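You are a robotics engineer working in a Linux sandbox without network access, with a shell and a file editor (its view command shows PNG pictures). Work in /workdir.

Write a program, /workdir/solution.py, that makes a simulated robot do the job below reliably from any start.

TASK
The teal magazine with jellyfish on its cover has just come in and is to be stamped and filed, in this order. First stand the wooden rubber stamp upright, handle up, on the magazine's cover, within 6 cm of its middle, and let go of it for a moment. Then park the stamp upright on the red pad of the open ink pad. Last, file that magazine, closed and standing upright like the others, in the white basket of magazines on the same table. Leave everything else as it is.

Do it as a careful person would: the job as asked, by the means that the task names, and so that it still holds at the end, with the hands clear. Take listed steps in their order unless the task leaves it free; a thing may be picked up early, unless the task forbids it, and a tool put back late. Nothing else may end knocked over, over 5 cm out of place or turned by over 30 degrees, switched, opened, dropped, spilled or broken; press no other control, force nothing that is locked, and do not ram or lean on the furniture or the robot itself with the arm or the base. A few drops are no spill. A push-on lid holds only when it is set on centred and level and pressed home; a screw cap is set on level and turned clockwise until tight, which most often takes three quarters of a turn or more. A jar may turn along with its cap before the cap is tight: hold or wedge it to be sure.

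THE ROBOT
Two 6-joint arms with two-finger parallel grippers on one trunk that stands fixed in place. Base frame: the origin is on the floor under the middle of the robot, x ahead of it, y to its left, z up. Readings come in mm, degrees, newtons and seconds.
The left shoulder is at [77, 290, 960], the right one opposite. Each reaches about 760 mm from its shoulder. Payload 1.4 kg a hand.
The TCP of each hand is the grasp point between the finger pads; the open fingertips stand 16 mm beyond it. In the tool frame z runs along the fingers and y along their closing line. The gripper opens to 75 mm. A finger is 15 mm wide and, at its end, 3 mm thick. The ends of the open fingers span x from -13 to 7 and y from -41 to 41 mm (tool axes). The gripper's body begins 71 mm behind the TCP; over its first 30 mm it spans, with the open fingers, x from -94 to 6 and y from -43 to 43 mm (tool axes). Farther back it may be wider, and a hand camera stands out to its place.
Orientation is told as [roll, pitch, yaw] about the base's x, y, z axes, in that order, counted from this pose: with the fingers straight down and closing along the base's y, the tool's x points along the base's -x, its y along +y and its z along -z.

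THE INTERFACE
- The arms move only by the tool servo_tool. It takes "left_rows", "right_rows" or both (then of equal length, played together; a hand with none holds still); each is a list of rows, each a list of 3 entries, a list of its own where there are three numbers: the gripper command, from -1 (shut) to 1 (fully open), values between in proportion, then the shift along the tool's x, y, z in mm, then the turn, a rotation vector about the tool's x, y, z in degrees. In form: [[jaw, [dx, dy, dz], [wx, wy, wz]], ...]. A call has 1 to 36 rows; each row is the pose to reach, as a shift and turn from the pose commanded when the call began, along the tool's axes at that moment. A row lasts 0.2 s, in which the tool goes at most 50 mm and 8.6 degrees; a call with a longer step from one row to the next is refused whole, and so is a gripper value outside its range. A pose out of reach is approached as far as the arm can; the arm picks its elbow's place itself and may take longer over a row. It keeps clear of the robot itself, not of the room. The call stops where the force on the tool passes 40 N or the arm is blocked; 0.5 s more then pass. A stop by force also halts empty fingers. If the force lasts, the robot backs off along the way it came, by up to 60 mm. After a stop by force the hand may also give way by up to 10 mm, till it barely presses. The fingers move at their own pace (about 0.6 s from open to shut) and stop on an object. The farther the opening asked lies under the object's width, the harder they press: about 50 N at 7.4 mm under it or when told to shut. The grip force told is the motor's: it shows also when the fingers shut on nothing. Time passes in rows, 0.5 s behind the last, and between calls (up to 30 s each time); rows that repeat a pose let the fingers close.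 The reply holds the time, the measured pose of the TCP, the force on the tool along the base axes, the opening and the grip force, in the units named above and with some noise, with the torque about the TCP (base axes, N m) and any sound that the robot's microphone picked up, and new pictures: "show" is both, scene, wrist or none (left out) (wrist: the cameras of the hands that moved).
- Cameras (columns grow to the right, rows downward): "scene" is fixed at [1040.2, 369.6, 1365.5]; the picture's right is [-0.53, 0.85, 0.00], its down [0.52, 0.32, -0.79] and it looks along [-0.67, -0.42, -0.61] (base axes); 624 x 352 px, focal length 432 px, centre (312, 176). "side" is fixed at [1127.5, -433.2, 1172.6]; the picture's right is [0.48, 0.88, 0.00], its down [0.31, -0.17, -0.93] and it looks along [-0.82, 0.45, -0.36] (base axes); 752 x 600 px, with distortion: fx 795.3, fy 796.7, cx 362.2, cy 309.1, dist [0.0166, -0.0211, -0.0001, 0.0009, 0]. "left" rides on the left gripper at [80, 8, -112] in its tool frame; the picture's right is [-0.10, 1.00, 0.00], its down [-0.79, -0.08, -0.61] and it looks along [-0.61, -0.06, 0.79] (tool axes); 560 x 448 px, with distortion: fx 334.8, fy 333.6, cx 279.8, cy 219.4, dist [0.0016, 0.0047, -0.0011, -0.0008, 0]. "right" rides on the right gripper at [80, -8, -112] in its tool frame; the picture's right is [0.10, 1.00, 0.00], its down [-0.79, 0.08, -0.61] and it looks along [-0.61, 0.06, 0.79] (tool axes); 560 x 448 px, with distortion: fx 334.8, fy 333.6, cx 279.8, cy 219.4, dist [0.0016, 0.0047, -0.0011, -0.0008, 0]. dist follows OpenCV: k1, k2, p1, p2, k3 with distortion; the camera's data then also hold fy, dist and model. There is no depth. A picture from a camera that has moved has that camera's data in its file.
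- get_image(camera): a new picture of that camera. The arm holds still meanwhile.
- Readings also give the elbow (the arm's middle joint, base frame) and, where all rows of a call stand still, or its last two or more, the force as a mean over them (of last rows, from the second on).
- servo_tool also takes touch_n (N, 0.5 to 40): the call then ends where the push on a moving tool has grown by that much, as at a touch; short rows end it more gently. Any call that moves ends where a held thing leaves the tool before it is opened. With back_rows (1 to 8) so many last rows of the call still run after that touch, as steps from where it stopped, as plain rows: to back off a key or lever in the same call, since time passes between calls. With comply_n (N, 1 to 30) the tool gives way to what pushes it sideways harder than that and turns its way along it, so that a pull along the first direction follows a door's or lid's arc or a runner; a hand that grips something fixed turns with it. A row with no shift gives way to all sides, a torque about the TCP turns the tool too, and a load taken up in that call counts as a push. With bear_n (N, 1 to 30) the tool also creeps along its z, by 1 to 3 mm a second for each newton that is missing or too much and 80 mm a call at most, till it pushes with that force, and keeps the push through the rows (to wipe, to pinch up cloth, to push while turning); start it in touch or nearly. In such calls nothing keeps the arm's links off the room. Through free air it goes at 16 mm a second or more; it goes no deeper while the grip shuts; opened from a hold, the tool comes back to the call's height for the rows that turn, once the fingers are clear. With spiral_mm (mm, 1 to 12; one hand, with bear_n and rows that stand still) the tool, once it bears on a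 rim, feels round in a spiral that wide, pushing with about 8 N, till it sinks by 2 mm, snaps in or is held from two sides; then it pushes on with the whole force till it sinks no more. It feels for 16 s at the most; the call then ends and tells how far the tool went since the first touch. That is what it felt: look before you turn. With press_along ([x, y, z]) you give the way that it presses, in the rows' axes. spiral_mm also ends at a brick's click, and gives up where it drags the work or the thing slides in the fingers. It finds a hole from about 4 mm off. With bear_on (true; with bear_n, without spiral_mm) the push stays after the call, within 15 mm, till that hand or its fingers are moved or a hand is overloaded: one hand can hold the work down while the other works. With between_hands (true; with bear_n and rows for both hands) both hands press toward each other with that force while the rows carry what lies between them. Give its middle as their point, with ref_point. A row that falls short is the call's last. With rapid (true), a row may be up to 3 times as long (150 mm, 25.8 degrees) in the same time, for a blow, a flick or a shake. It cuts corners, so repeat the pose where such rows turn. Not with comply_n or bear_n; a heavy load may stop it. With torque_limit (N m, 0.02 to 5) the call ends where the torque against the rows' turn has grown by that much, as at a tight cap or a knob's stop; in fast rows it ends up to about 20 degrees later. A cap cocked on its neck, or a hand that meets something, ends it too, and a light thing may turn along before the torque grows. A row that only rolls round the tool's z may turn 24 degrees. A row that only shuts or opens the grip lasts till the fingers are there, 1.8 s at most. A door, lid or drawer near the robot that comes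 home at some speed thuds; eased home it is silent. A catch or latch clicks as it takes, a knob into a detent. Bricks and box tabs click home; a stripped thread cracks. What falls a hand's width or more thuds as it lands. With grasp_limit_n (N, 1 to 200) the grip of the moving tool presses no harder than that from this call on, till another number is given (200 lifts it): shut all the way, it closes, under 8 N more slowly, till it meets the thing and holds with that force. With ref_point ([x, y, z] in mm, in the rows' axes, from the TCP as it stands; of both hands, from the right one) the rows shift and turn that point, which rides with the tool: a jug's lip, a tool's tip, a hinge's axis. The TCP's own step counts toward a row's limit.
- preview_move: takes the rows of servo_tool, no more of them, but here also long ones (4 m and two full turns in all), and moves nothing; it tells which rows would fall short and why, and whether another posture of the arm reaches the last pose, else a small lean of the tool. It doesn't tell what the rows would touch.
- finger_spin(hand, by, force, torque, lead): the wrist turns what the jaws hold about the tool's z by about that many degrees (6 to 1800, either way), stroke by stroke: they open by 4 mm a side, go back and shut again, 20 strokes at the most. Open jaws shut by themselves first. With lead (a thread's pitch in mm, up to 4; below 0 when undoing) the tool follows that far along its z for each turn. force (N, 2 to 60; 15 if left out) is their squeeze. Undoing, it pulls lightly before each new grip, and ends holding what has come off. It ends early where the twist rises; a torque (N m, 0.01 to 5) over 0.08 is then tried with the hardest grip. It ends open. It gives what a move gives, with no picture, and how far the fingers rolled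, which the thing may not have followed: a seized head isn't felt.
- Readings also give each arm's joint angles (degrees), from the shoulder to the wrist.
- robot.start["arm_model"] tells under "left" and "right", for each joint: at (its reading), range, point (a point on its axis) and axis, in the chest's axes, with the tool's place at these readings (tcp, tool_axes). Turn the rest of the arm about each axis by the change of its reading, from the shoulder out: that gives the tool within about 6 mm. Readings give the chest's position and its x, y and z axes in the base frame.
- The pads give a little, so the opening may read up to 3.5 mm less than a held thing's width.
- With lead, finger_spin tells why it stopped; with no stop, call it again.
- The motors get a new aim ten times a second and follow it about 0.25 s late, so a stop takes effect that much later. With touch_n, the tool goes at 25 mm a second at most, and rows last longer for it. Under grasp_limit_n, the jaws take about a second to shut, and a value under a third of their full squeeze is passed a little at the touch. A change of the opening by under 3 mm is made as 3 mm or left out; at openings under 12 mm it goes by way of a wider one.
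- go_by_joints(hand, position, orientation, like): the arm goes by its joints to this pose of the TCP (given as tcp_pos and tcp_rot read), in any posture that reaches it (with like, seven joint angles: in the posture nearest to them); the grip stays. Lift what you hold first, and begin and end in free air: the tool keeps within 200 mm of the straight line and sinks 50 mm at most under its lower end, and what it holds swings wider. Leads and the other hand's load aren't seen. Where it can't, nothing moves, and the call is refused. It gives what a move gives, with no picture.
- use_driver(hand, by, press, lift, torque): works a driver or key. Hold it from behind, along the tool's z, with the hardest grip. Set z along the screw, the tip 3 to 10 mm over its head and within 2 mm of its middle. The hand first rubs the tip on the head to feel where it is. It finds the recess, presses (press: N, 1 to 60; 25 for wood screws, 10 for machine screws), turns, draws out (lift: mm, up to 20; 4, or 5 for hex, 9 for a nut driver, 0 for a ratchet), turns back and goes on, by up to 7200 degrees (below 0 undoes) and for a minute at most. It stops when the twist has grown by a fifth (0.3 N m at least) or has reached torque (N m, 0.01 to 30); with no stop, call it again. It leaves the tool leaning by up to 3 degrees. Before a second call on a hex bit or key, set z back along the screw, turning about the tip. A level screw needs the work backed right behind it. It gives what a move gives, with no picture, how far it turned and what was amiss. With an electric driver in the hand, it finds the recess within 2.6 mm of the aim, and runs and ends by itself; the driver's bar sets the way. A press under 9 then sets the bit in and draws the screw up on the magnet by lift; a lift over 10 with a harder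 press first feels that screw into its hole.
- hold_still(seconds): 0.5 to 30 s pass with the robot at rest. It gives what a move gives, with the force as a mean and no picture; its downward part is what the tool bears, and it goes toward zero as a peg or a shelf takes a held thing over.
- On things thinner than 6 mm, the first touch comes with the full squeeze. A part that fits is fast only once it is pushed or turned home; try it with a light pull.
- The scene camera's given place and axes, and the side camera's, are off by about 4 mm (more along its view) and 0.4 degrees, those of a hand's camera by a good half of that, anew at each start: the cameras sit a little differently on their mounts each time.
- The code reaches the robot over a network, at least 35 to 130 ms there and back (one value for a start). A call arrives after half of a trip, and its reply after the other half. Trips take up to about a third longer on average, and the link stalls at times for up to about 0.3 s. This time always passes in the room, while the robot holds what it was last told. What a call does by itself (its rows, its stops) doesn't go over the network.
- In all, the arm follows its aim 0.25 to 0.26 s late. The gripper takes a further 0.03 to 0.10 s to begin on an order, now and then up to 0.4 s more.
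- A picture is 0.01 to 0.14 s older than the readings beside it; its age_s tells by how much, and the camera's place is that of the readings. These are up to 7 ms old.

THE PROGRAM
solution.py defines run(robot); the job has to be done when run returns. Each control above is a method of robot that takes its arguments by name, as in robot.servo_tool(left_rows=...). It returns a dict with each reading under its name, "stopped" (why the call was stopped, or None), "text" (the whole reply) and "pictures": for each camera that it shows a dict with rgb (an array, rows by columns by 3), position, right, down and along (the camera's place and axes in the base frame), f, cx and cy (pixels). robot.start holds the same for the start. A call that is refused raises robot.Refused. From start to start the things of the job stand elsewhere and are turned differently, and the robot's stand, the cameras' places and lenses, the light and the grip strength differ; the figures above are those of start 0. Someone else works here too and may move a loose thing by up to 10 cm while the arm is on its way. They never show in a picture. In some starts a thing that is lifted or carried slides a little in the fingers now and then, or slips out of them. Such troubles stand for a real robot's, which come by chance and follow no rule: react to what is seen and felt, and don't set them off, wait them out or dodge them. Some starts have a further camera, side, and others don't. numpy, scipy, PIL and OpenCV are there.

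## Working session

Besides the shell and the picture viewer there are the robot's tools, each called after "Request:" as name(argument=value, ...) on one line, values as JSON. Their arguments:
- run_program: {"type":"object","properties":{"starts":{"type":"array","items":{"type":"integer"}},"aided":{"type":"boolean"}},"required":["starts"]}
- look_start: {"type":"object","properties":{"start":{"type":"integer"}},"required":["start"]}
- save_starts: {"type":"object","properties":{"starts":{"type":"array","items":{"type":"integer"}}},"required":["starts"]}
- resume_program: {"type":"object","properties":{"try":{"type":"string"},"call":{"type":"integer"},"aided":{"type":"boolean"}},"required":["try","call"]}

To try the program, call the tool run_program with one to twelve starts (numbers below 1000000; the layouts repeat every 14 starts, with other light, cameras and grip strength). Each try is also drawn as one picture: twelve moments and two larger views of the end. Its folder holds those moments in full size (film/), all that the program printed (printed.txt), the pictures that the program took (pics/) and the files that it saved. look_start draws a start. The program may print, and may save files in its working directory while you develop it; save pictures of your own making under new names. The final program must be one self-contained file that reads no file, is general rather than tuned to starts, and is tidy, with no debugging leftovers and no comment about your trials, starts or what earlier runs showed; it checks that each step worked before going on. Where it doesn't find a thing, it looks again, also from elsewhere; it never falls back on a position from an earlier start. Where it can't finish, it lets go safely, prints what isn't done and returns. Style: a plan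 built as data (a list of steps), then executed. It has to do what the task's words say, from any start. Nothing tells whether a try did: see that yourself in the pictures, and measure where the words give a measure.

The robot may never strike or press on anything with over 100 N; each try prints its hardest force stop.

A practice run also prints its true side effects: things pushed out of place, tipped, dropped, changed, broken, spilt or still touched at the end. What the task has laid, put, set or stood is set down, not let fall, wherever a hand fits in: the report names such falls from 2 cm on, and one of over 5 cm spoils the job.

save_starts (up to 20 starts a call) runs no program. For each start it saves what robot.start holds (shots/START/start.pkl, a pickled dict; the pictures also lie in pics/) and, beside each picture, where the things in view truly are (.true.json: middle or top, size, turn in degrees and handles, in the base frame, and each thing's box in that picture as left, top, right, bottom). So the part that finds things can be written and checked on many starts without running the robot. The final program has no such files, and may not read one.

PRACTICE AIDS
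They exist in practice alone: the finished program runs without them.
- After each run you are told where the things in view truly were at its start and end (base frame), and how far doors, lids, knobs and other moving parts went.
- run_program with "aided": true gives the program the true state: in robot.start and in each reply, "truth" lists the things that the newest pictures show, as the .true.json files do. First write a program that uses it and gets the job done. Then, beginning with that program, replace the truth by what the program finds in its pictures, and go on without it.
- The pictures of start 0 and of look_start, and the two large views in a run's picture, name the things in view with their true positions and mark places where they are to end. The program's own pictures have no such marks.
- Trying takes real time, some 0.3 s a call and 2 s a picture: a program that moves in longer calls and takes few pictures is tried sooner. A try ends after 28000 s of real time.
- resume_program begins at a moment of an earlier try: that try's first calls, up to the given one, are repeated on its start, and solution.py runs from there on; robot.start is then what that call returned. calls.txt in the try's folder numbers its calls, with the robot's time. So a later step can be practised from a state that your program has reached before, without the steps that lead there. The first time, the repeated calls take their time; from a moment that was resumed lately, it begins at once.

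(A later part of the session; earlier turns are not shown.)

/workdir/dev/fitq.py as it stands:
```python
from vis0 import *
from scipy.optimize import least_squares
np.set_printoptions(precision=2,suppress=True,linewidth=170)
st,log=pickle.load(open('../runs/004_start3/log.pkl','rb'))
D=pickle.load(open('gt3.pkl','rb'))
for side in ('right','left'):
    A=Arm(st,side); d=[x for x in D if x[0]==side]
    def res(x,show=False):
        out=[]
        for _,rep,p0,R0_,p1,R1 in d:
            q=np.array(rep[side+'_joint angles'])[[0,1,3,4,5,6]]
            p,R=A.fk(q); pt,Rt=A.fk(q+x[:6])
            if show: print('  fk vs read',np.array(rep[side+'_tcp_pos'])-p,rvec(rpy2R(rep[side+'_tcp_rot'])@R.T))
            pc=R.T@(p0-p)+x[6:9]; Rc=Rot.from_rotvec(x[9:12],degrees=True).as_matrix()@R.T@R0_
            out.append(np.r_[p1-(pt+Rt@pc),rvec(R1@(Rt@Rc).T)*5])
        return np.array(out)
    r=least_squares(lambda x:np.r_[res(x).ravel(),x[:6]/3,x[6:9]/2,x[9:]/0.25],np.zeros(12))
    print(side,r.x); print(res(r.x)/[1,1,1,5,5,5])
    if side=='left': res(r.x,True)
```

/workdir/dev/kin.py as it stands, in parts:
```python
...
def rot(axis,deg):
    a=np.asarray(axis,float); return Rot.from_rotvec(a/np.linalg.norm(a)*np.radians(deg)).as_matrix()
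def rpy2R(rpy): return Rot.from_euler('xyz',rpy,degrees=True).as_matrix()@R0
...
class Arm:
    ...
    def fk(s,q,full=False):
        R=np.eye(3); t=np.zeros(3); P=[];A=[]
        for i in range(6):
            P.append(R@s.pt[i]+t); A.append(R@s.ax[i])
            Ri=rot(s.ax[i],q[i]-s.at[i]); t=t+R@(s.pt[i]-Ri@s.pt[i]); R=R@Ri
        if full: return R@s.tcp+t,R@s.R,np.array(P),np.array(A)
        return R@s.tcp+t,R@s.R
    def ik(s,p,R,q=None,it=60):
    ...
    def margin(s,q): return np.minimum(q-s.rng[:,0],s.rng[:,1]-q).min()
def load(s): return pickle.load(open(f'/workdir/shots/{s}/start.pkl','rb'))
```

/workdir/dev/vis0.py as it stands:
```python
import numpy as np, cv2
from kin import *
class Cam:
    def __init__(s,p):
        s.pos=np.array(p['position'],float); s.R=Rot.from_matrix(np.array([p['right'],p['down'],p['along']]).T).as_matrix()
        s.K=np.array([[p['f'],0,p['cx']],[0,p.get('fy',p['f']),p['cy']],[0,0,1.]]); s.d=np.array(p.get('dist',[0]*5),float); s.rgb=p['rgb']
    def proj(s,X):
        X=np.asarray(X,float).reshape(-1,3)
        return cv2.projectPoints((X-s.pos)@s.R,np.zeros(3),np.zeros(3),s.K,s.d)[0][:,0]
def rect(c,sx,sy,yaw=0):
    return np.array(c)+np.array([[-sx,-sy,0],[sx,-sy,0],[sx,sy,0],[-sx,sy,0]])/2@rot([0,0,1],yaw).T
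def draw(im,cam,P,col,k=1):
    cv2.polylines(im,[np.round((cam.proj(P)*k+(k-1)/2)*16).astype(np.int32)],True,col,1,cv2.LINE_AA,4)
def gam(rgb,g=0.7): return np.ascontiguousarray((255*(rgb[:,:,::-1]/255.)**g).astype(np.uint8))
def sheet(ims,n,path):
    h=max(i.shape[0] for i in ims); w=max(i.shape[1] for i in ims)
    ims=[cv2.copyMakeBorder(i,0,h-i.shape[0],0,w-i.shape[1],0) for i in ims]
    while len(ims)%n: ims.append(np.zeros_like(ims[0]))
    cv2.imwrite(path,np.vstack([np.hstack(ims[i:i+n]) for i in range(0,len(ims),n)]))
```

```bash
cd /workdir
cd dev; python3 - <<'E'
from vis0 import *
def finger(sg,w=37.5):
    return [np.array([[x,sg*y,z] for x,y,z in L]) for L in (
      [(3,w,16),(-9,w,16),(-13,w,0),(-30,w,-20),(-55,w,-42),(-94,w,-56),(-94,w,-62),(6,w,-62)],
      [(3,w+3,16),(-9,w+3,16),(-94,w+22,-56),(-94,w+22,-62),(6,w+22,-62)],
      [(3,w,16),(3,w+3,16),(6,w+22,-62),(6,w,-62)])]
ims=[]
for s,camn,side,box in ((9,'side','right',(100,0,420,250)),(2,'side','right',(280,0,600,250)),(0,'side','right',(150,0,470,250)),(9,'left','left',None)):
    st=load(s); cam=Cam(st['pictures'][camn]); I=gam(cam.rgb,0.5); k=2.5 if box else 1.4
    I=cv2.resize(I,None,fx=k,fy=k,interpolation=cv2.INTER_CUBIC)
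    p=np.array(st[side+'_tcp_pos']);R=rpy2R(st[side+'_tcp_rot'])
    for sg in (1,-1):
        for L in finger(sg): draw(I,cam,L@R.T+p,(0,255,255),k)
    for z in (-71,-85): draw(I,cam,rect((-44,0,z),100,86)@R.T+p,(0,255,0),k)
    if box:
        for z in (-100,-166): draw(I,cam,np.array([[-44+29*np.cos(a),29*np.sin(a),z] for a in np.linspace(0,6.28,20)])@R.T+p,(255,0,255),k)
        draw(I,cam,rect((80,-8,-112),25,25)@R.T+p,(0,0,255),k)
        I=I[int(box[1]*k):int(box[3]*k),int(box[0]*k):int(box[2]*k)]
    ims.append(I)
sheet(ims,2,'../view/a.png')
E
```

```text
(no output)
```

View /workdir/view/a.png

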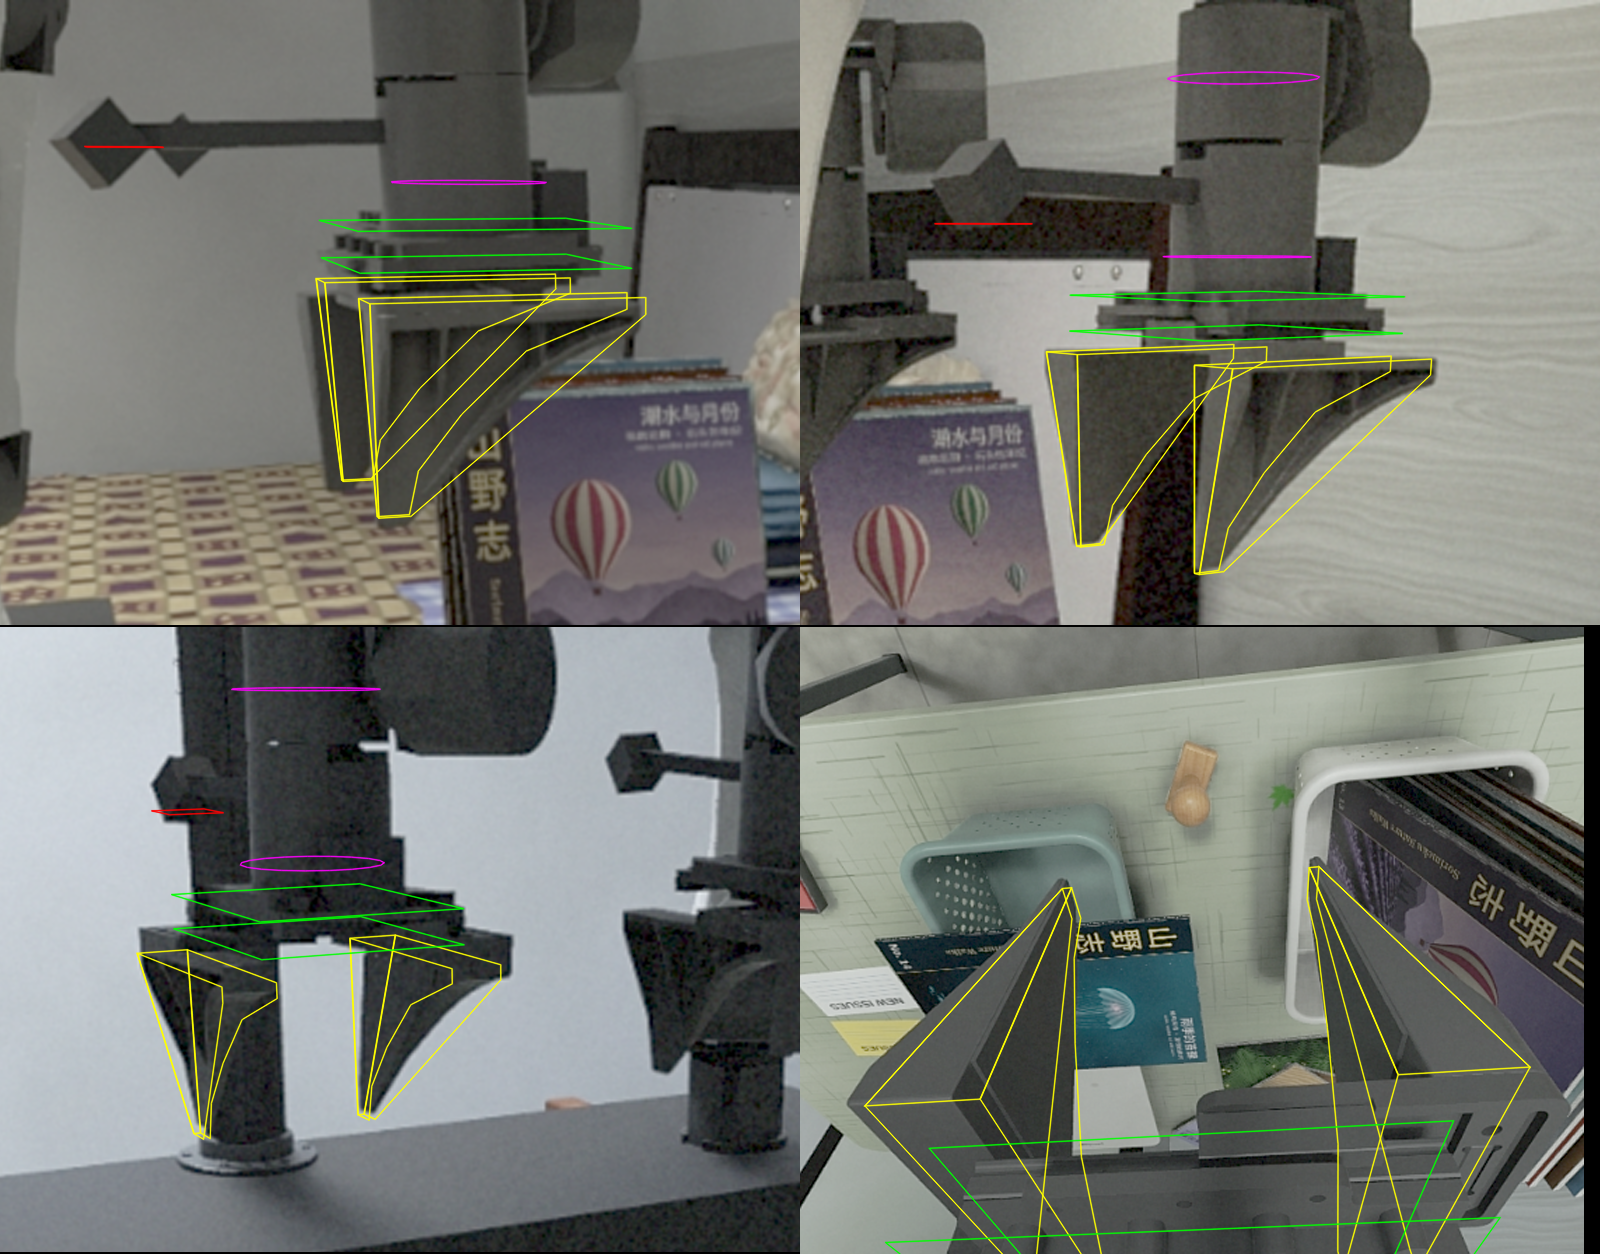

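```bash
cd /workdir/dev; cat > col0.py <<'E'
from kin import *
def hand_spheres(w):
    S=[]
    for z in np.linspace(15,-64,10):
        lo=np.interp(-z,[-16,0,20,40,54,65],[-10,-19,-37,-62,-92,-94]); hi=np.interp(-z,[-16,65],[4,8]); t=np.interp(-z,[-16,65],[3,25])
        for x in np.linspace(lo,hi,2+int((hi-lo)/12)):
            for y in (w/2,w/2+t):
                S+=[(x,y,z,0),(x,-y,z,0)]
    nf=len(S)
    S+=[(x,y,-78,7) for x in np.linspace(-87,-1,5) for y in np.linspace(-36,36,5)]
    S+=[(-44,0,z,31) for z in range(-100,-200,-18)]+[(-82,0,-95,14)]
    S+=[(x,0,-122,7) for x in range(-10,80,12)]+[(88,0,-123,22)]
    return np.array(S,float),nf
def link_spheres(A,q):
    p,R,P,Ax=A.fk(q,True)
    j6=p+R@[-44,0,-166]; out=P[4]-j6; out/=np.linalg.norm(out)
    S=[np.r_[j6+out*d,34] for d in (40,62)]+[np.r_[P[3]+Ax[3]*d,36] for d in (-15,15)]+[np.r_[(P[3]+j6)/2+out*45,25]]
    S+=[np.r_[P[3]+(P[2]-P[3])*t,32] for t in np.linspace(.15,1,7)]
    return np.array(S)
def rrect(P,hx,hy,r):
    d=np.abs(P[:,:2])-np.stack([hx+0*P[:,0],hy+0*P[:,0]],1)+r
    return np.linalg.norm(np.maximum(d,0),axis=1)+np.minimum(d.max(1),0)-r
def comb(a,b): return np.hypot(np.maximum(a,0),np.maximum(b,0))+np.minimum(np.maximum(a,b),0)
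def basket(P,c):
    Q=P-[c[0],c[1],0]; z=Q[:,2]
    ins=np.interp(z,[720,805,812],[18,9,5])
    return comb(np.abs(rrect(Q,135.5,88.5,32)+ins)-np.interp(z,[805,812],[2,5]),z-818)
def stack(P,c):
    Q=P-[c[0],c[1],0]; z=Q[:,2]
    front=(-36+0.268*(z-723)-Q[:,1])*.966
    return comb(comb(np.abs(Q[:,0]-4)-111,np.maximum(front,Q[:,1]-105)),z-np.interp(Q[:,1],[35,80],[990,1007]))
E
cat > t2.py <<'E'
from col0 import *
import itertools
np.set_printoptions(precision=0,suppress=True,linewidth=150)
st=load(0); L=Arm(st,'left')
S,nf=hand_spheres(50)
for c,cy in ((560,-60),(610,-10)):
  wb=(c-80,cy+310); tb=(c-50,cy)
  out=[]
  for gx,psi,tx,ty,flip in itertools.product((-82,-60,-40,-20,0),(0,-15,-30,-45,-60),(0,10,20,30,40),(0,10,20,30),(1,-1)):
    z=rot([0,0,1],psi)@[1,0,0]; x=flip*(rot([0,0,1],psi)@[0,-1,0]); Rg=np.array([x,np.cross(z,x),z]).T
    T=rot([1,0,0],tx)@rot([0,1,0],ty); R=T@Rg; p=np.array([c+gx,cy+137.5-18,820.])
    W=S[:,:3]@R.T+p
    d=min((f(W,cc)-S[:,3]).min() for f,cc in ((basket,tb),(basket,wb),(stack,wb)))
    if d<3: continue
    q,e=L.ik(p,R,[10,40,100,0,90,90*flip*np.sign(1)])
    if e>1: q,e=L.ik(p,R,[10,40,100,0,90,-90*flip])
    if e>1: continue
    K=link_spheres(L,q); d=min(d,min((f(K[:,:3],cc)-K[:,3]).min() for f,cc in ((basket,tb),(basket,wb),(stack,wb))))
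    if d<3: continue
    # filing
    ok=[]
    for lift,ang in ((0,78),(125,85)):
        Rm=rot([1,0,0],ang); b=np.array([wb[0],wb[1]-45,723+lift]); pf=b+Rm@[gx,275-18,0]
        q2,e=L.ik(pf,Rm@Rg,[0,10,120,0,90,0]); ok.append(L.margin(q2) if e<1 else -1)
    if min(ok)<0: continue
    out.append((round(d,1),gx,psi,tx,ty,flip,round(np.degrees(np.arccos(T[2,2]))),q.round(),np.round(ok)))
  print(c,cy,len(out))
  for gx in (-82,-60,-40,-20,0):
    for lim in (15,23,32,45):
      o=[x for x in out if x[1]==gx and x[6]<=lim]
      if o: print('  ',max(o,key=lambda x:x[0]))
E
time python3 t2.py
```

```text
560 -60 168
   (np.float64(7.3), -82, 0, 0, 10, 1, 10, array([ 38.,  54., 136., -87., 127.,  98.]), array([ 3., 29.]))
   (np.float64(8.0), -82, 0, 0, 20, 1, 20, array([ 37.,  43., 137., -66., 124., 104.]), array([ 3., 29.]))
   (np.float64(11.5), -82, -15, 30, 10, 1, 31, array([ 33.,  43., 138., -74., 114.,  70.]), array([16., 45.]))
   (np.float64(19.4), -82, -15, 30, 30, 1, 41, array([ 35.,  31., 129., -31., 120.,  86.]), array([16., 45.]))
   (np.float64(8.0), -60, 0, 0, 20, 1, 20, array([ 35.,  44., 133., -63., 122., 103.]), array([ 7., 31.]))
   (np.float64(10.9), -60, 0, 0, 30, 1, 30, array([ 34.,  37., 129., -42., 119., 108.]), array([ 7., 31.]))
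   (np.float64(15.5), -60, -30, 40, 0, 1, 40, array([ 25.,  41., 132., -65.,  91.,  54.]), array([34., 59.]))
   (np.float64(5.4), -40, 0, 0, 10, 1, 10, array([ 34.,  55., 128., -81., 123.,  97.]), array([11., 34.]))
   (np.float64(8.0), -40, 0, 0, 20, 1, 20, array([ 33.,  46., 128., -61., 121., 102.]), array([11., 34.]))
   (np.float64(10.9), -40, 0, 0, 30, 1, 30, array([ 32.,  39., 125., -40., 117., 107.]), array([11., 34.]))
   (np.float64(19.5), -40, 0, 20, 30, 1, 36, array([ 36.,  39., 120., -31., 130.,  94.]), array([11., 34.]))
   (np.float64(8.0), -20, 0, 0, 10, 1, 10, array([ 32.,  56., 124., -78., 121.,  96.]), array([16., 37.]))
   (np.float64(8.0), -20, 0, 0, 10, 1, 10, array([ 32.,  56., 124., -78., 121.,  96.]), array([16., 37.]))
   (np.float64(11.5), -20, 0, 20, 20, 1, 28, array([ 34.,  46., 121., -53., 129.,  84.]), array([16., 37.]))
   (np.float64(21.9), -20, 0, 20, 30, 1, 36, array([ 34.,  41., 115., -29., 129.,  93.]), array([16., 37.]))
   (np.float64(8.0), 0, 0, 0, 10, 1, 10, array([ 30.,  57., 119., -75., 120.,  96.]), array([19., 40.]))
   (np.float64(8.0), 0, 0, 0, 10, 1, 10, array([ 30.,  57., 119., -75., 120.,  96.]), array([19., 40.]))
   (np.float64(11.5), 0, 0, 20, 20, 1, 28, array([ 32.,  48., 117., -50., 127.,  84.]), array([19., 40.]))
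   (np.float64(21.9), 0, 0, 20, 30, 1, 36, array([ 33.,  44., 111., -28., 128.,  91.]), array([19., 40.]))
610 -10 166
   (np.float64(7.3), -82, 0, 0, 10, 1, 10, array([ 26.,  54., 132., -86., 115.,  95.]), array([13., 34.]))
   (np.float64(8.0), -82, 0, 0, 20, 1, 20, array([ 25.,  45., 133., -66., 114.,  99.]), array([13., 34.]))
   (np.float64(11.5), -82, -15, 30, 10, 1, 31, array([ 22.,  44., 133., -71., 103.,  66.]), array([24., 49.]))
   (np.float64(19.4), -82, -15, 30, 30, 1, 41, array([ 24.,  34., 125., -33., 111.,  78.]), array([24., 49.]))
   (np.float64(8.0), -60, 0, 0, 20, 1, 20, array([ 24.,  46., 128., -63., 112.,  99.]), array([17., 37.]))
   (np.float64(10.9), -60, 0, 0, 30, 1, 30, array([ 23.,  40., 125., -42., 110., 102.]), array([17., 37.]))
   (np.float64(15.5), -60, -30, 40, 0, 1, 40, array([ 15.,  44., 125., -60.,  81.,  51.]), array([43., 62.]))
   (np.float64(5.4), -40, 0, 0, 10, 1, 10, array([ 23.,  56., 123., -78., 113.,  94.]), array([20., 40.]))
   (np.float64(8.0), -40, 0, 0, 20, 1, 20, array([ 22.,  48., 123., -59., 111.,  98.]), array([20., 40.]))
   (np.float64(10.9), -40, 0, 0, 30, 1, 30, array([ 22.,  42., 119., -40., 109., 101.]), array([20., 40.]))
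   (np.float64(19.5), -40, 0, 20, 30, 1, 36, array([ 26.,  42., 116., -34., 122.,  87.]), array([20., 40.]))
   (np.float64(8.0), -20, 0, 0, 10, 1, 10, array([ 22.,  57., 118., -75., 111.,  94.]), array([21., 44.]))
   (np.float64(8.0), -20, 0, 0, 10, 1, 10, array([ 22.,  57., 118., -75., 111.,  94.]), array([21., 44.]))
   (np.float64(11.5), -20, 0, 20, 20, 1, 28, array([ 24.,  48., 116., -53., 120.,  80.]), array([21., 44.]))
   (np.float64(21.9), -20, 0, 20, 30, 1, 36, array([ 25.,  44., 111., -31., 121.,  86.]), array([21., 44.]))
   (np.float64(8.0), 0, 0, 0, 10, 1, 10, array([ 21.,  59., 113., -71., 110.,  94.]), array([22., 47.]))
   (np.float64(8.0), 0, 0, 0, 10, 1, 10, array([ 21.,  59., 113., -71., 110.,  94.]), array([22., 47.]))
   (np.float64(11.5), 0, 0, 20, 20, 1, 28, array([ 23.,  50., 111., -50., 119.,  79.]), array([22., 47.]))
   (np.float64(21.9), 0, 0, 20, 30, 1, 36, array([ 24.,  47., 105., -29., 120.,  85.]), array([22., 47.]))
real	0m13.056s
user	0m12.251s
sys	0m0.064s
```

```bash
cd /workdir/dev; python3 - <<'E'
from vis0 import *
import json
ims=[]
for s,camn in ((12,'side'),(13,'side'),(9,'side'),(3,'side'),(0,'right'),(1,'left'),(2,'left'),(4,'left')):
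    st=load(s); cam=Cam(st['pictures'][camn]); I=gam(cam.rgb,0.6)
    t=[t for t in json.load(open(f'../shots/{s}/pics/000_{camn}.true.json'))['things'] if t['name']=='rubber stamp'][0]
    b=t['box']; u,v=(b[0]+b[2])//2,(b[1]+b[3])//2
    I=cv2.resize(I[v-48:v+48,u-40:u+40],None,fx=5,fy=5,interpolation=cv2.INTER_CUBIC)
    d=(np.array(t['handles'][0])-cam.pos)@cam.R[:,2]; print(s,'mm per zoomed px',d/cam.K[0,0]/5,'elev',np.degrees(np.arcsin((cam.pos[2]-781)/np.linalg.norm(cam.pos-t['handles'][0]))))
    ims.append(I)
sheet(ims,4,'../view/a.png')
E
```

```text
12 mm per zoomed px 0.19997793043518747 elev 20.72544253051269
13 mm per zoomed px 0.2766528211306057 elev 21.931251734933547
9 mm per zoomed px 0.2862482606661847 elev 20.211584828080476
3 mm per zoomed px 0.2523532496149427 elev 31.939198038233066
0 mm per zoomed px 0.21952680050421555 elev 47.061052397213096
1 mm per zoomed px 0.19908216857160171 elev 53.166791775503945
2 mm per zoomed px 0.1851458779484778 elev 68.74752840746349
4 mm per zoomed px 0.2223229474506007 elev 57.96533810947835
```

View /workdir/view/a.png

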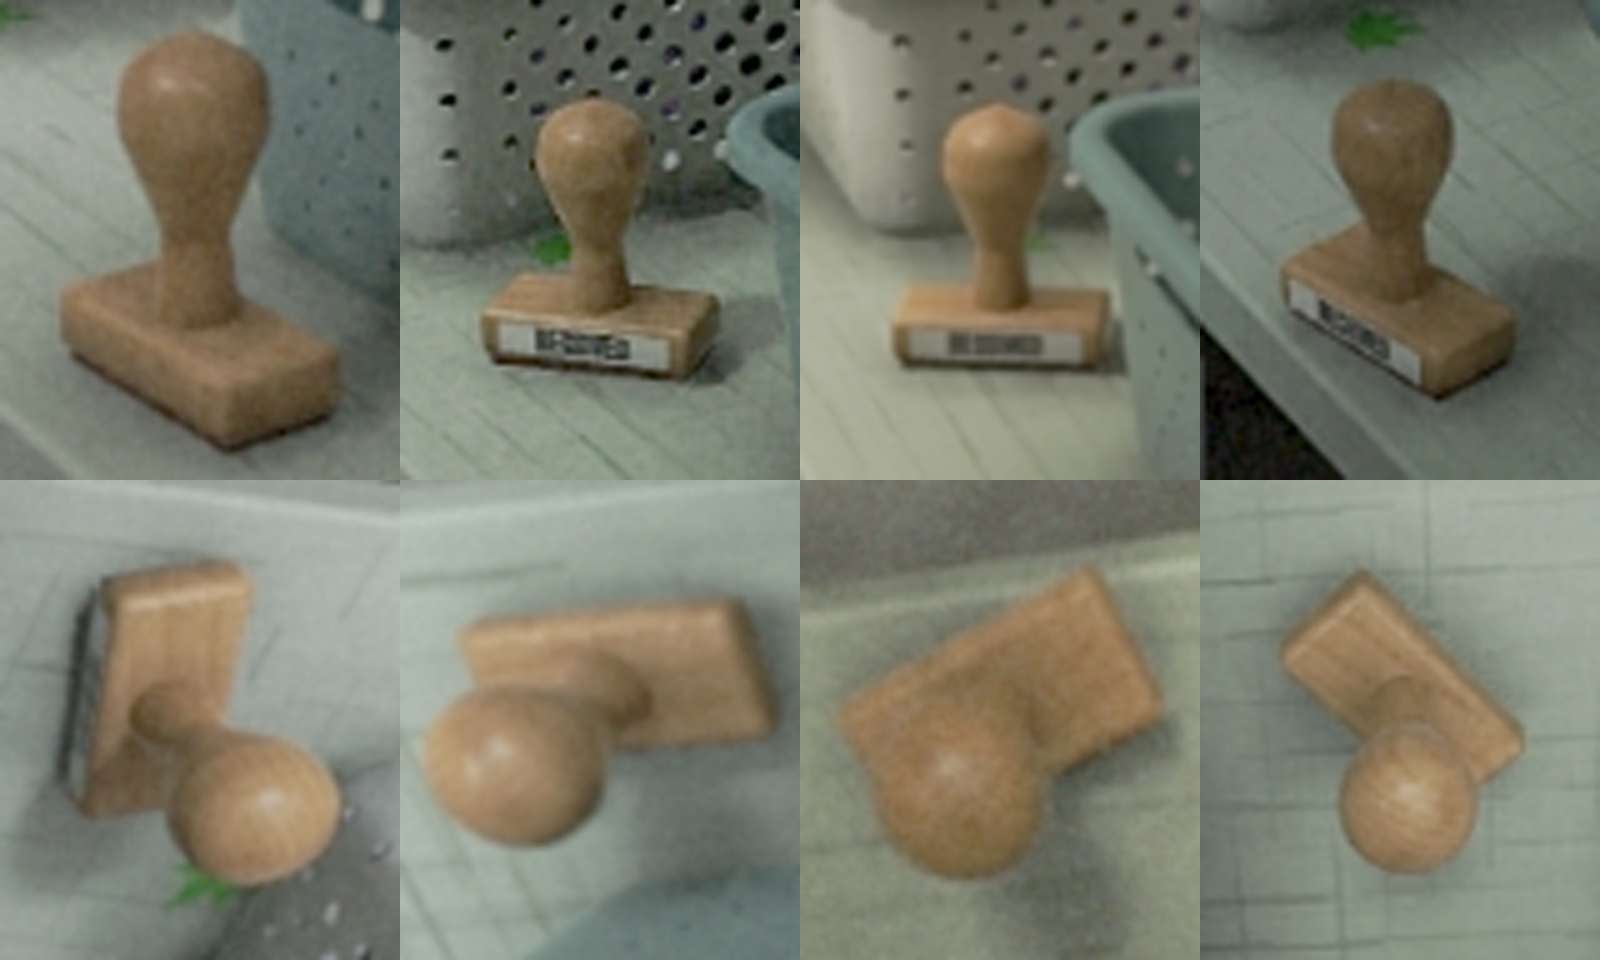

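```bash
cd /workdir
cd dev; python3 - <<'E'
from vis0 import *
ims=[]
for s,camn in ((0,'scene'),(1,'scene'),(5,'scene'),(12,'scene'),(2,'left'),(8,'left')):
    st=load(s); rgb=st['pictures'][camn]['rgb']
    if camn=='left': rgb=np.pad(rgb[:352],((0,0),(0,64),(0,0)))
    L=np.log(cv2.GaussianBlur(rgb.astype(np.float32),(0,0),0.8)+8)
    f=lambda x,lo,hi:np.clip((x-lo)/(hi-lo)*255,0,255).astype(np.uint8)
    a=L[...,0]-L[...,1]; b=L[...,2]-L[...,1]
    ims+=[f(L[...,2],2.5,5.3),f(b-a,-0.4,0.7),f(a+b,-0.7,0.3)]
sheet(ims,3,'../view/a.png')
E
```

```text
(no output)
```

View /workdir/view/a.png

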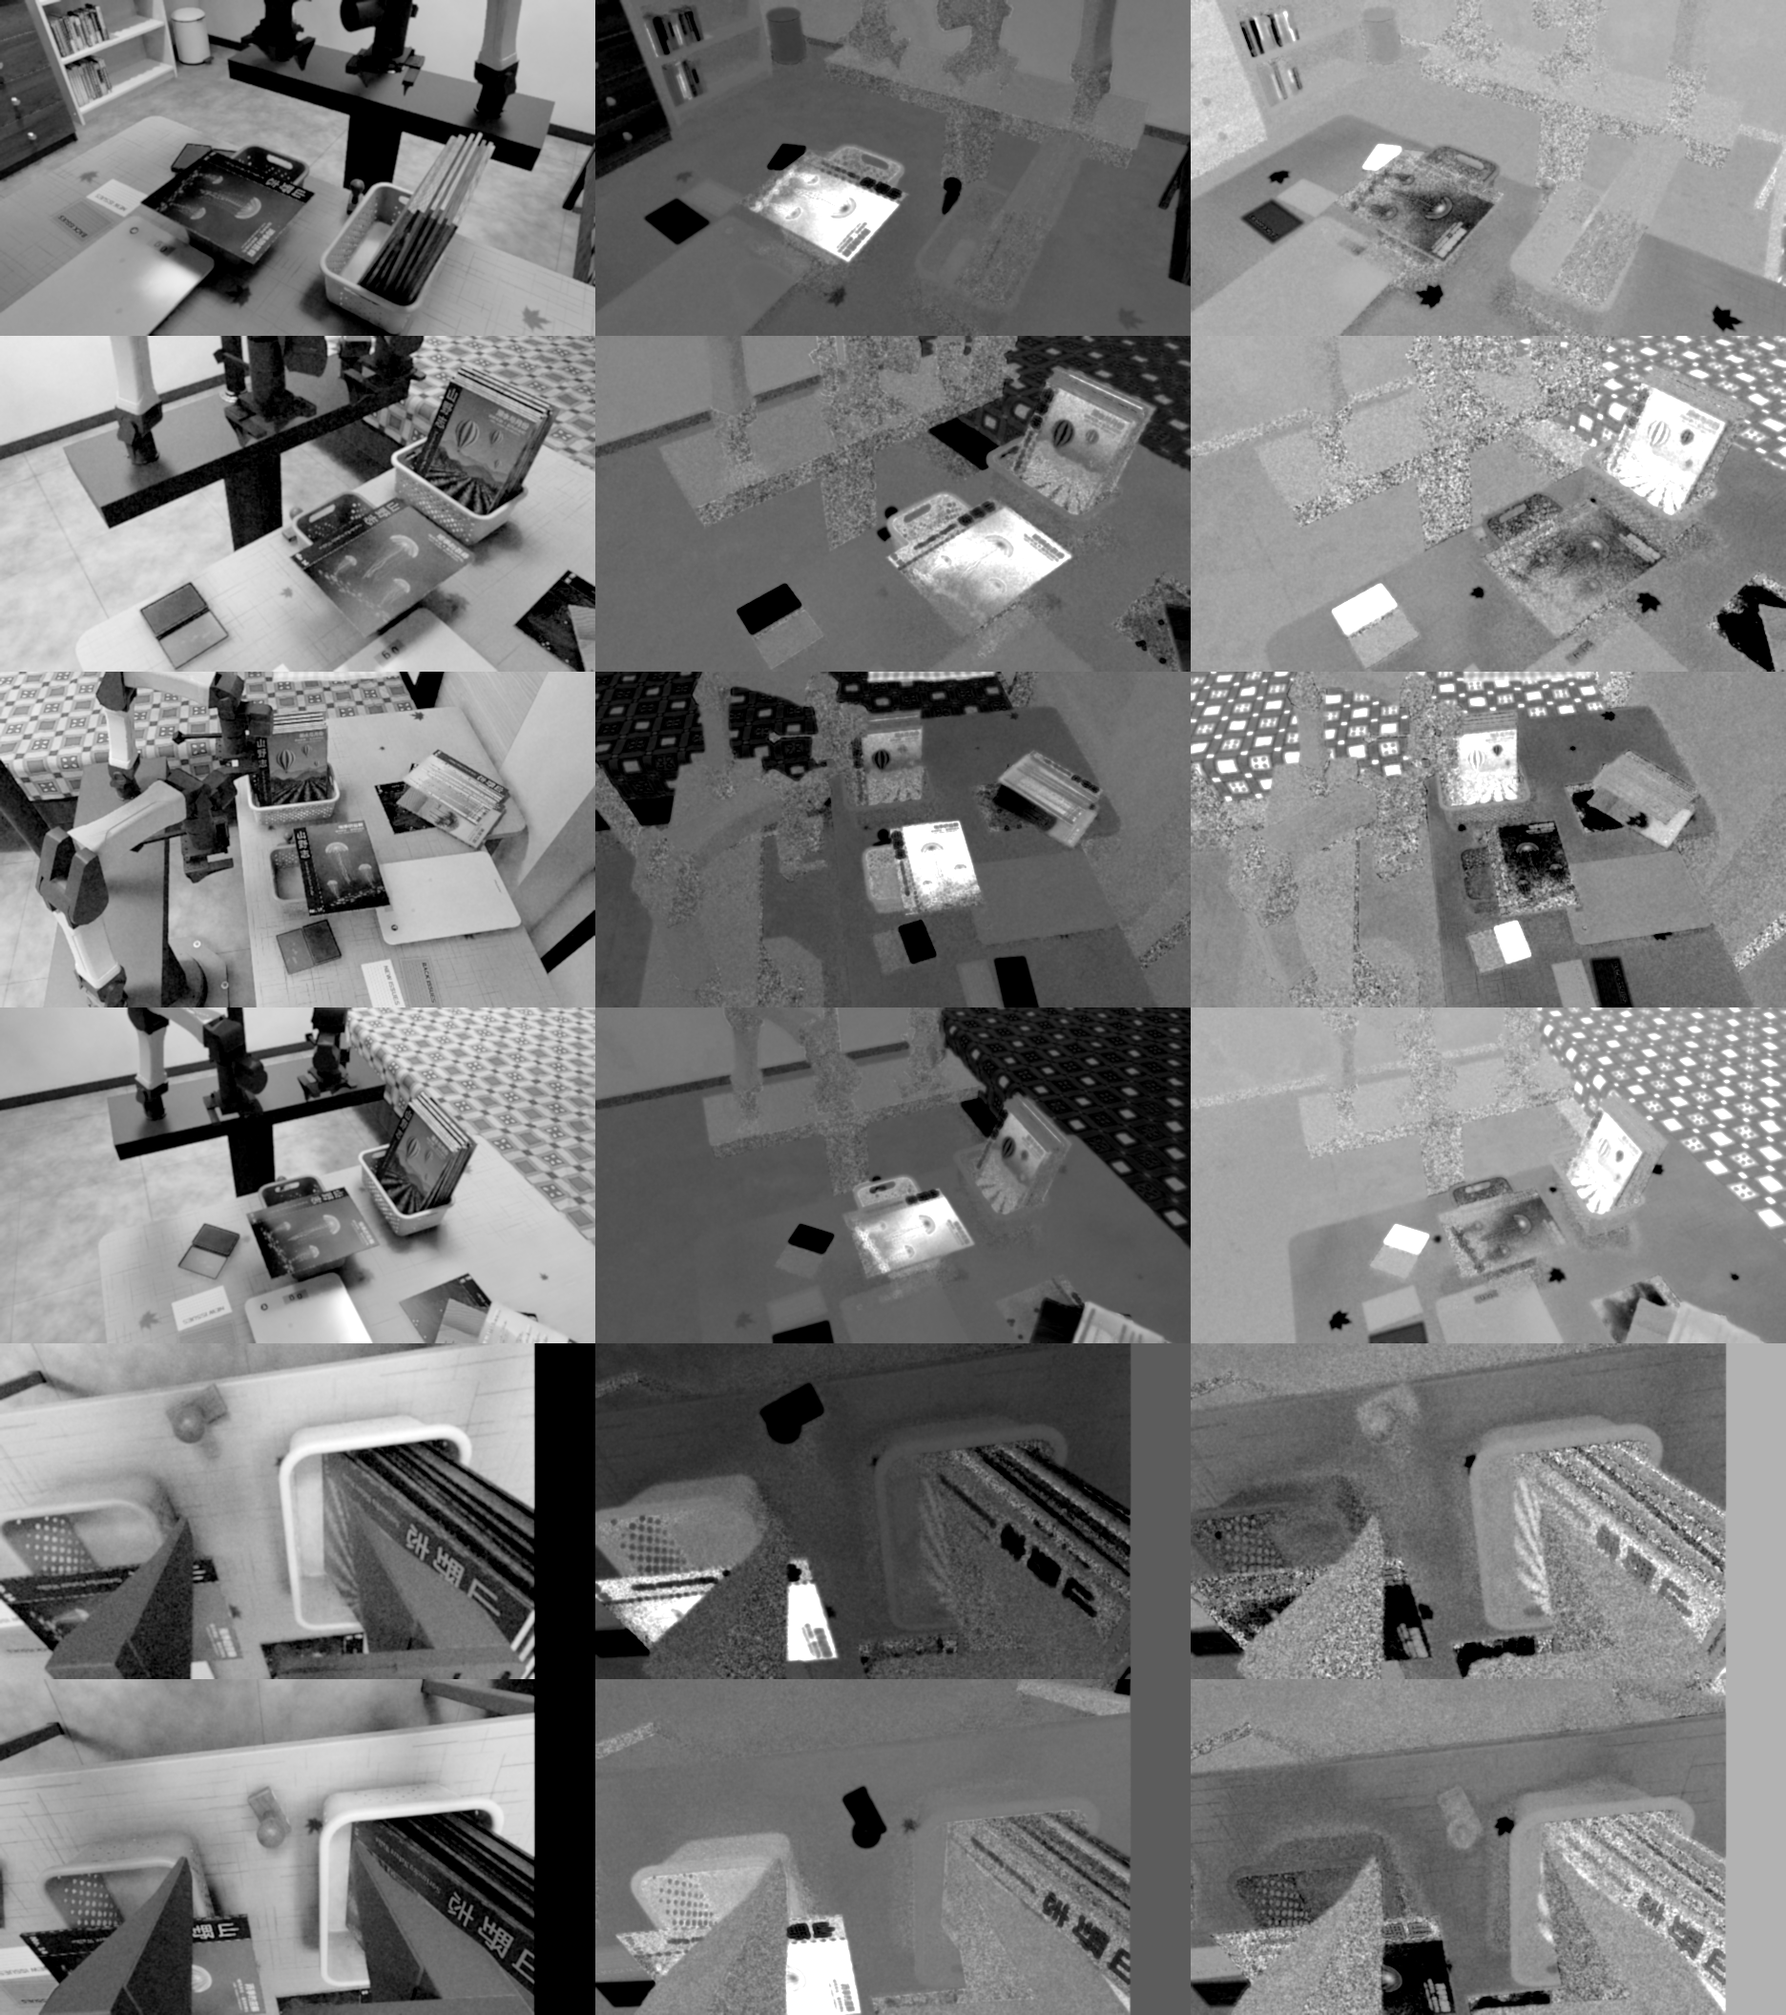

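```bash
cd /workdir/dev; python3 - <<'E'
from vis0 import *
st,log=pickle.load(open('../runs/004_start3/log.pkl','rb'))
D=pickle.load(open('gt3.pkl','rb'))
pics=[Cam(im['pictures'][side]) for side,c,rep,im in log if im is not None]
def true(i):
    c=pics[i]; d=min(D,key=lambda d:np.linalg.norm(d[2]-c.pos)); c.pos,c.R=d[4],d[5]; return c
def rr(hx,hy,r,c):
    return np.array([[c[0]+sx*(hx-r)+r*np.cos(a),c[1]+sy*(hy-r)+r*np.sin(a),c[2]] for sx,sy,a0 in ((1,1,0),(-1,1,90),(-1,-1,180),(1,-1,270)) for a in np.radians(np.linspace(a0,a0+90,8))])
ims=[]
for i,c,xr in ((12,(510,-60),(355,485)),(7,(480,250),(325,635))):
    cam=true(i); k=3 if i==12 else 2
    gx,gy=np.meshgrid(np.arange(xr[0],xr[1],1/k),np.arange(c[1]-105,c[1]+105,1/k),indexing='ij')
    uv=cam.proj(np.stack([gx,gy,gx*0+814],-1)).reshape(gx.shape+(2,)).astype(np.float32)
    I=cv2.remap(gam(cam.rgb),uv[...,0],uv[...,1],cv2.INTER_CUBIC)
    for hx,hy,r in ((135.5,88.5,35),(125.5,78.5,25)):
        P=rr(hx,hy,r,(*c,0)); cv2.polylines(I,[np.round(np.c_[P[:,1]-c[1]+105,P[:,0]-xr[0]]*k).astype(np.int32)],True,(0,0,255),1)
    ims.append(I)
sheet(ims,2,'../view/a.png')
E
```

```text
(no output)
```

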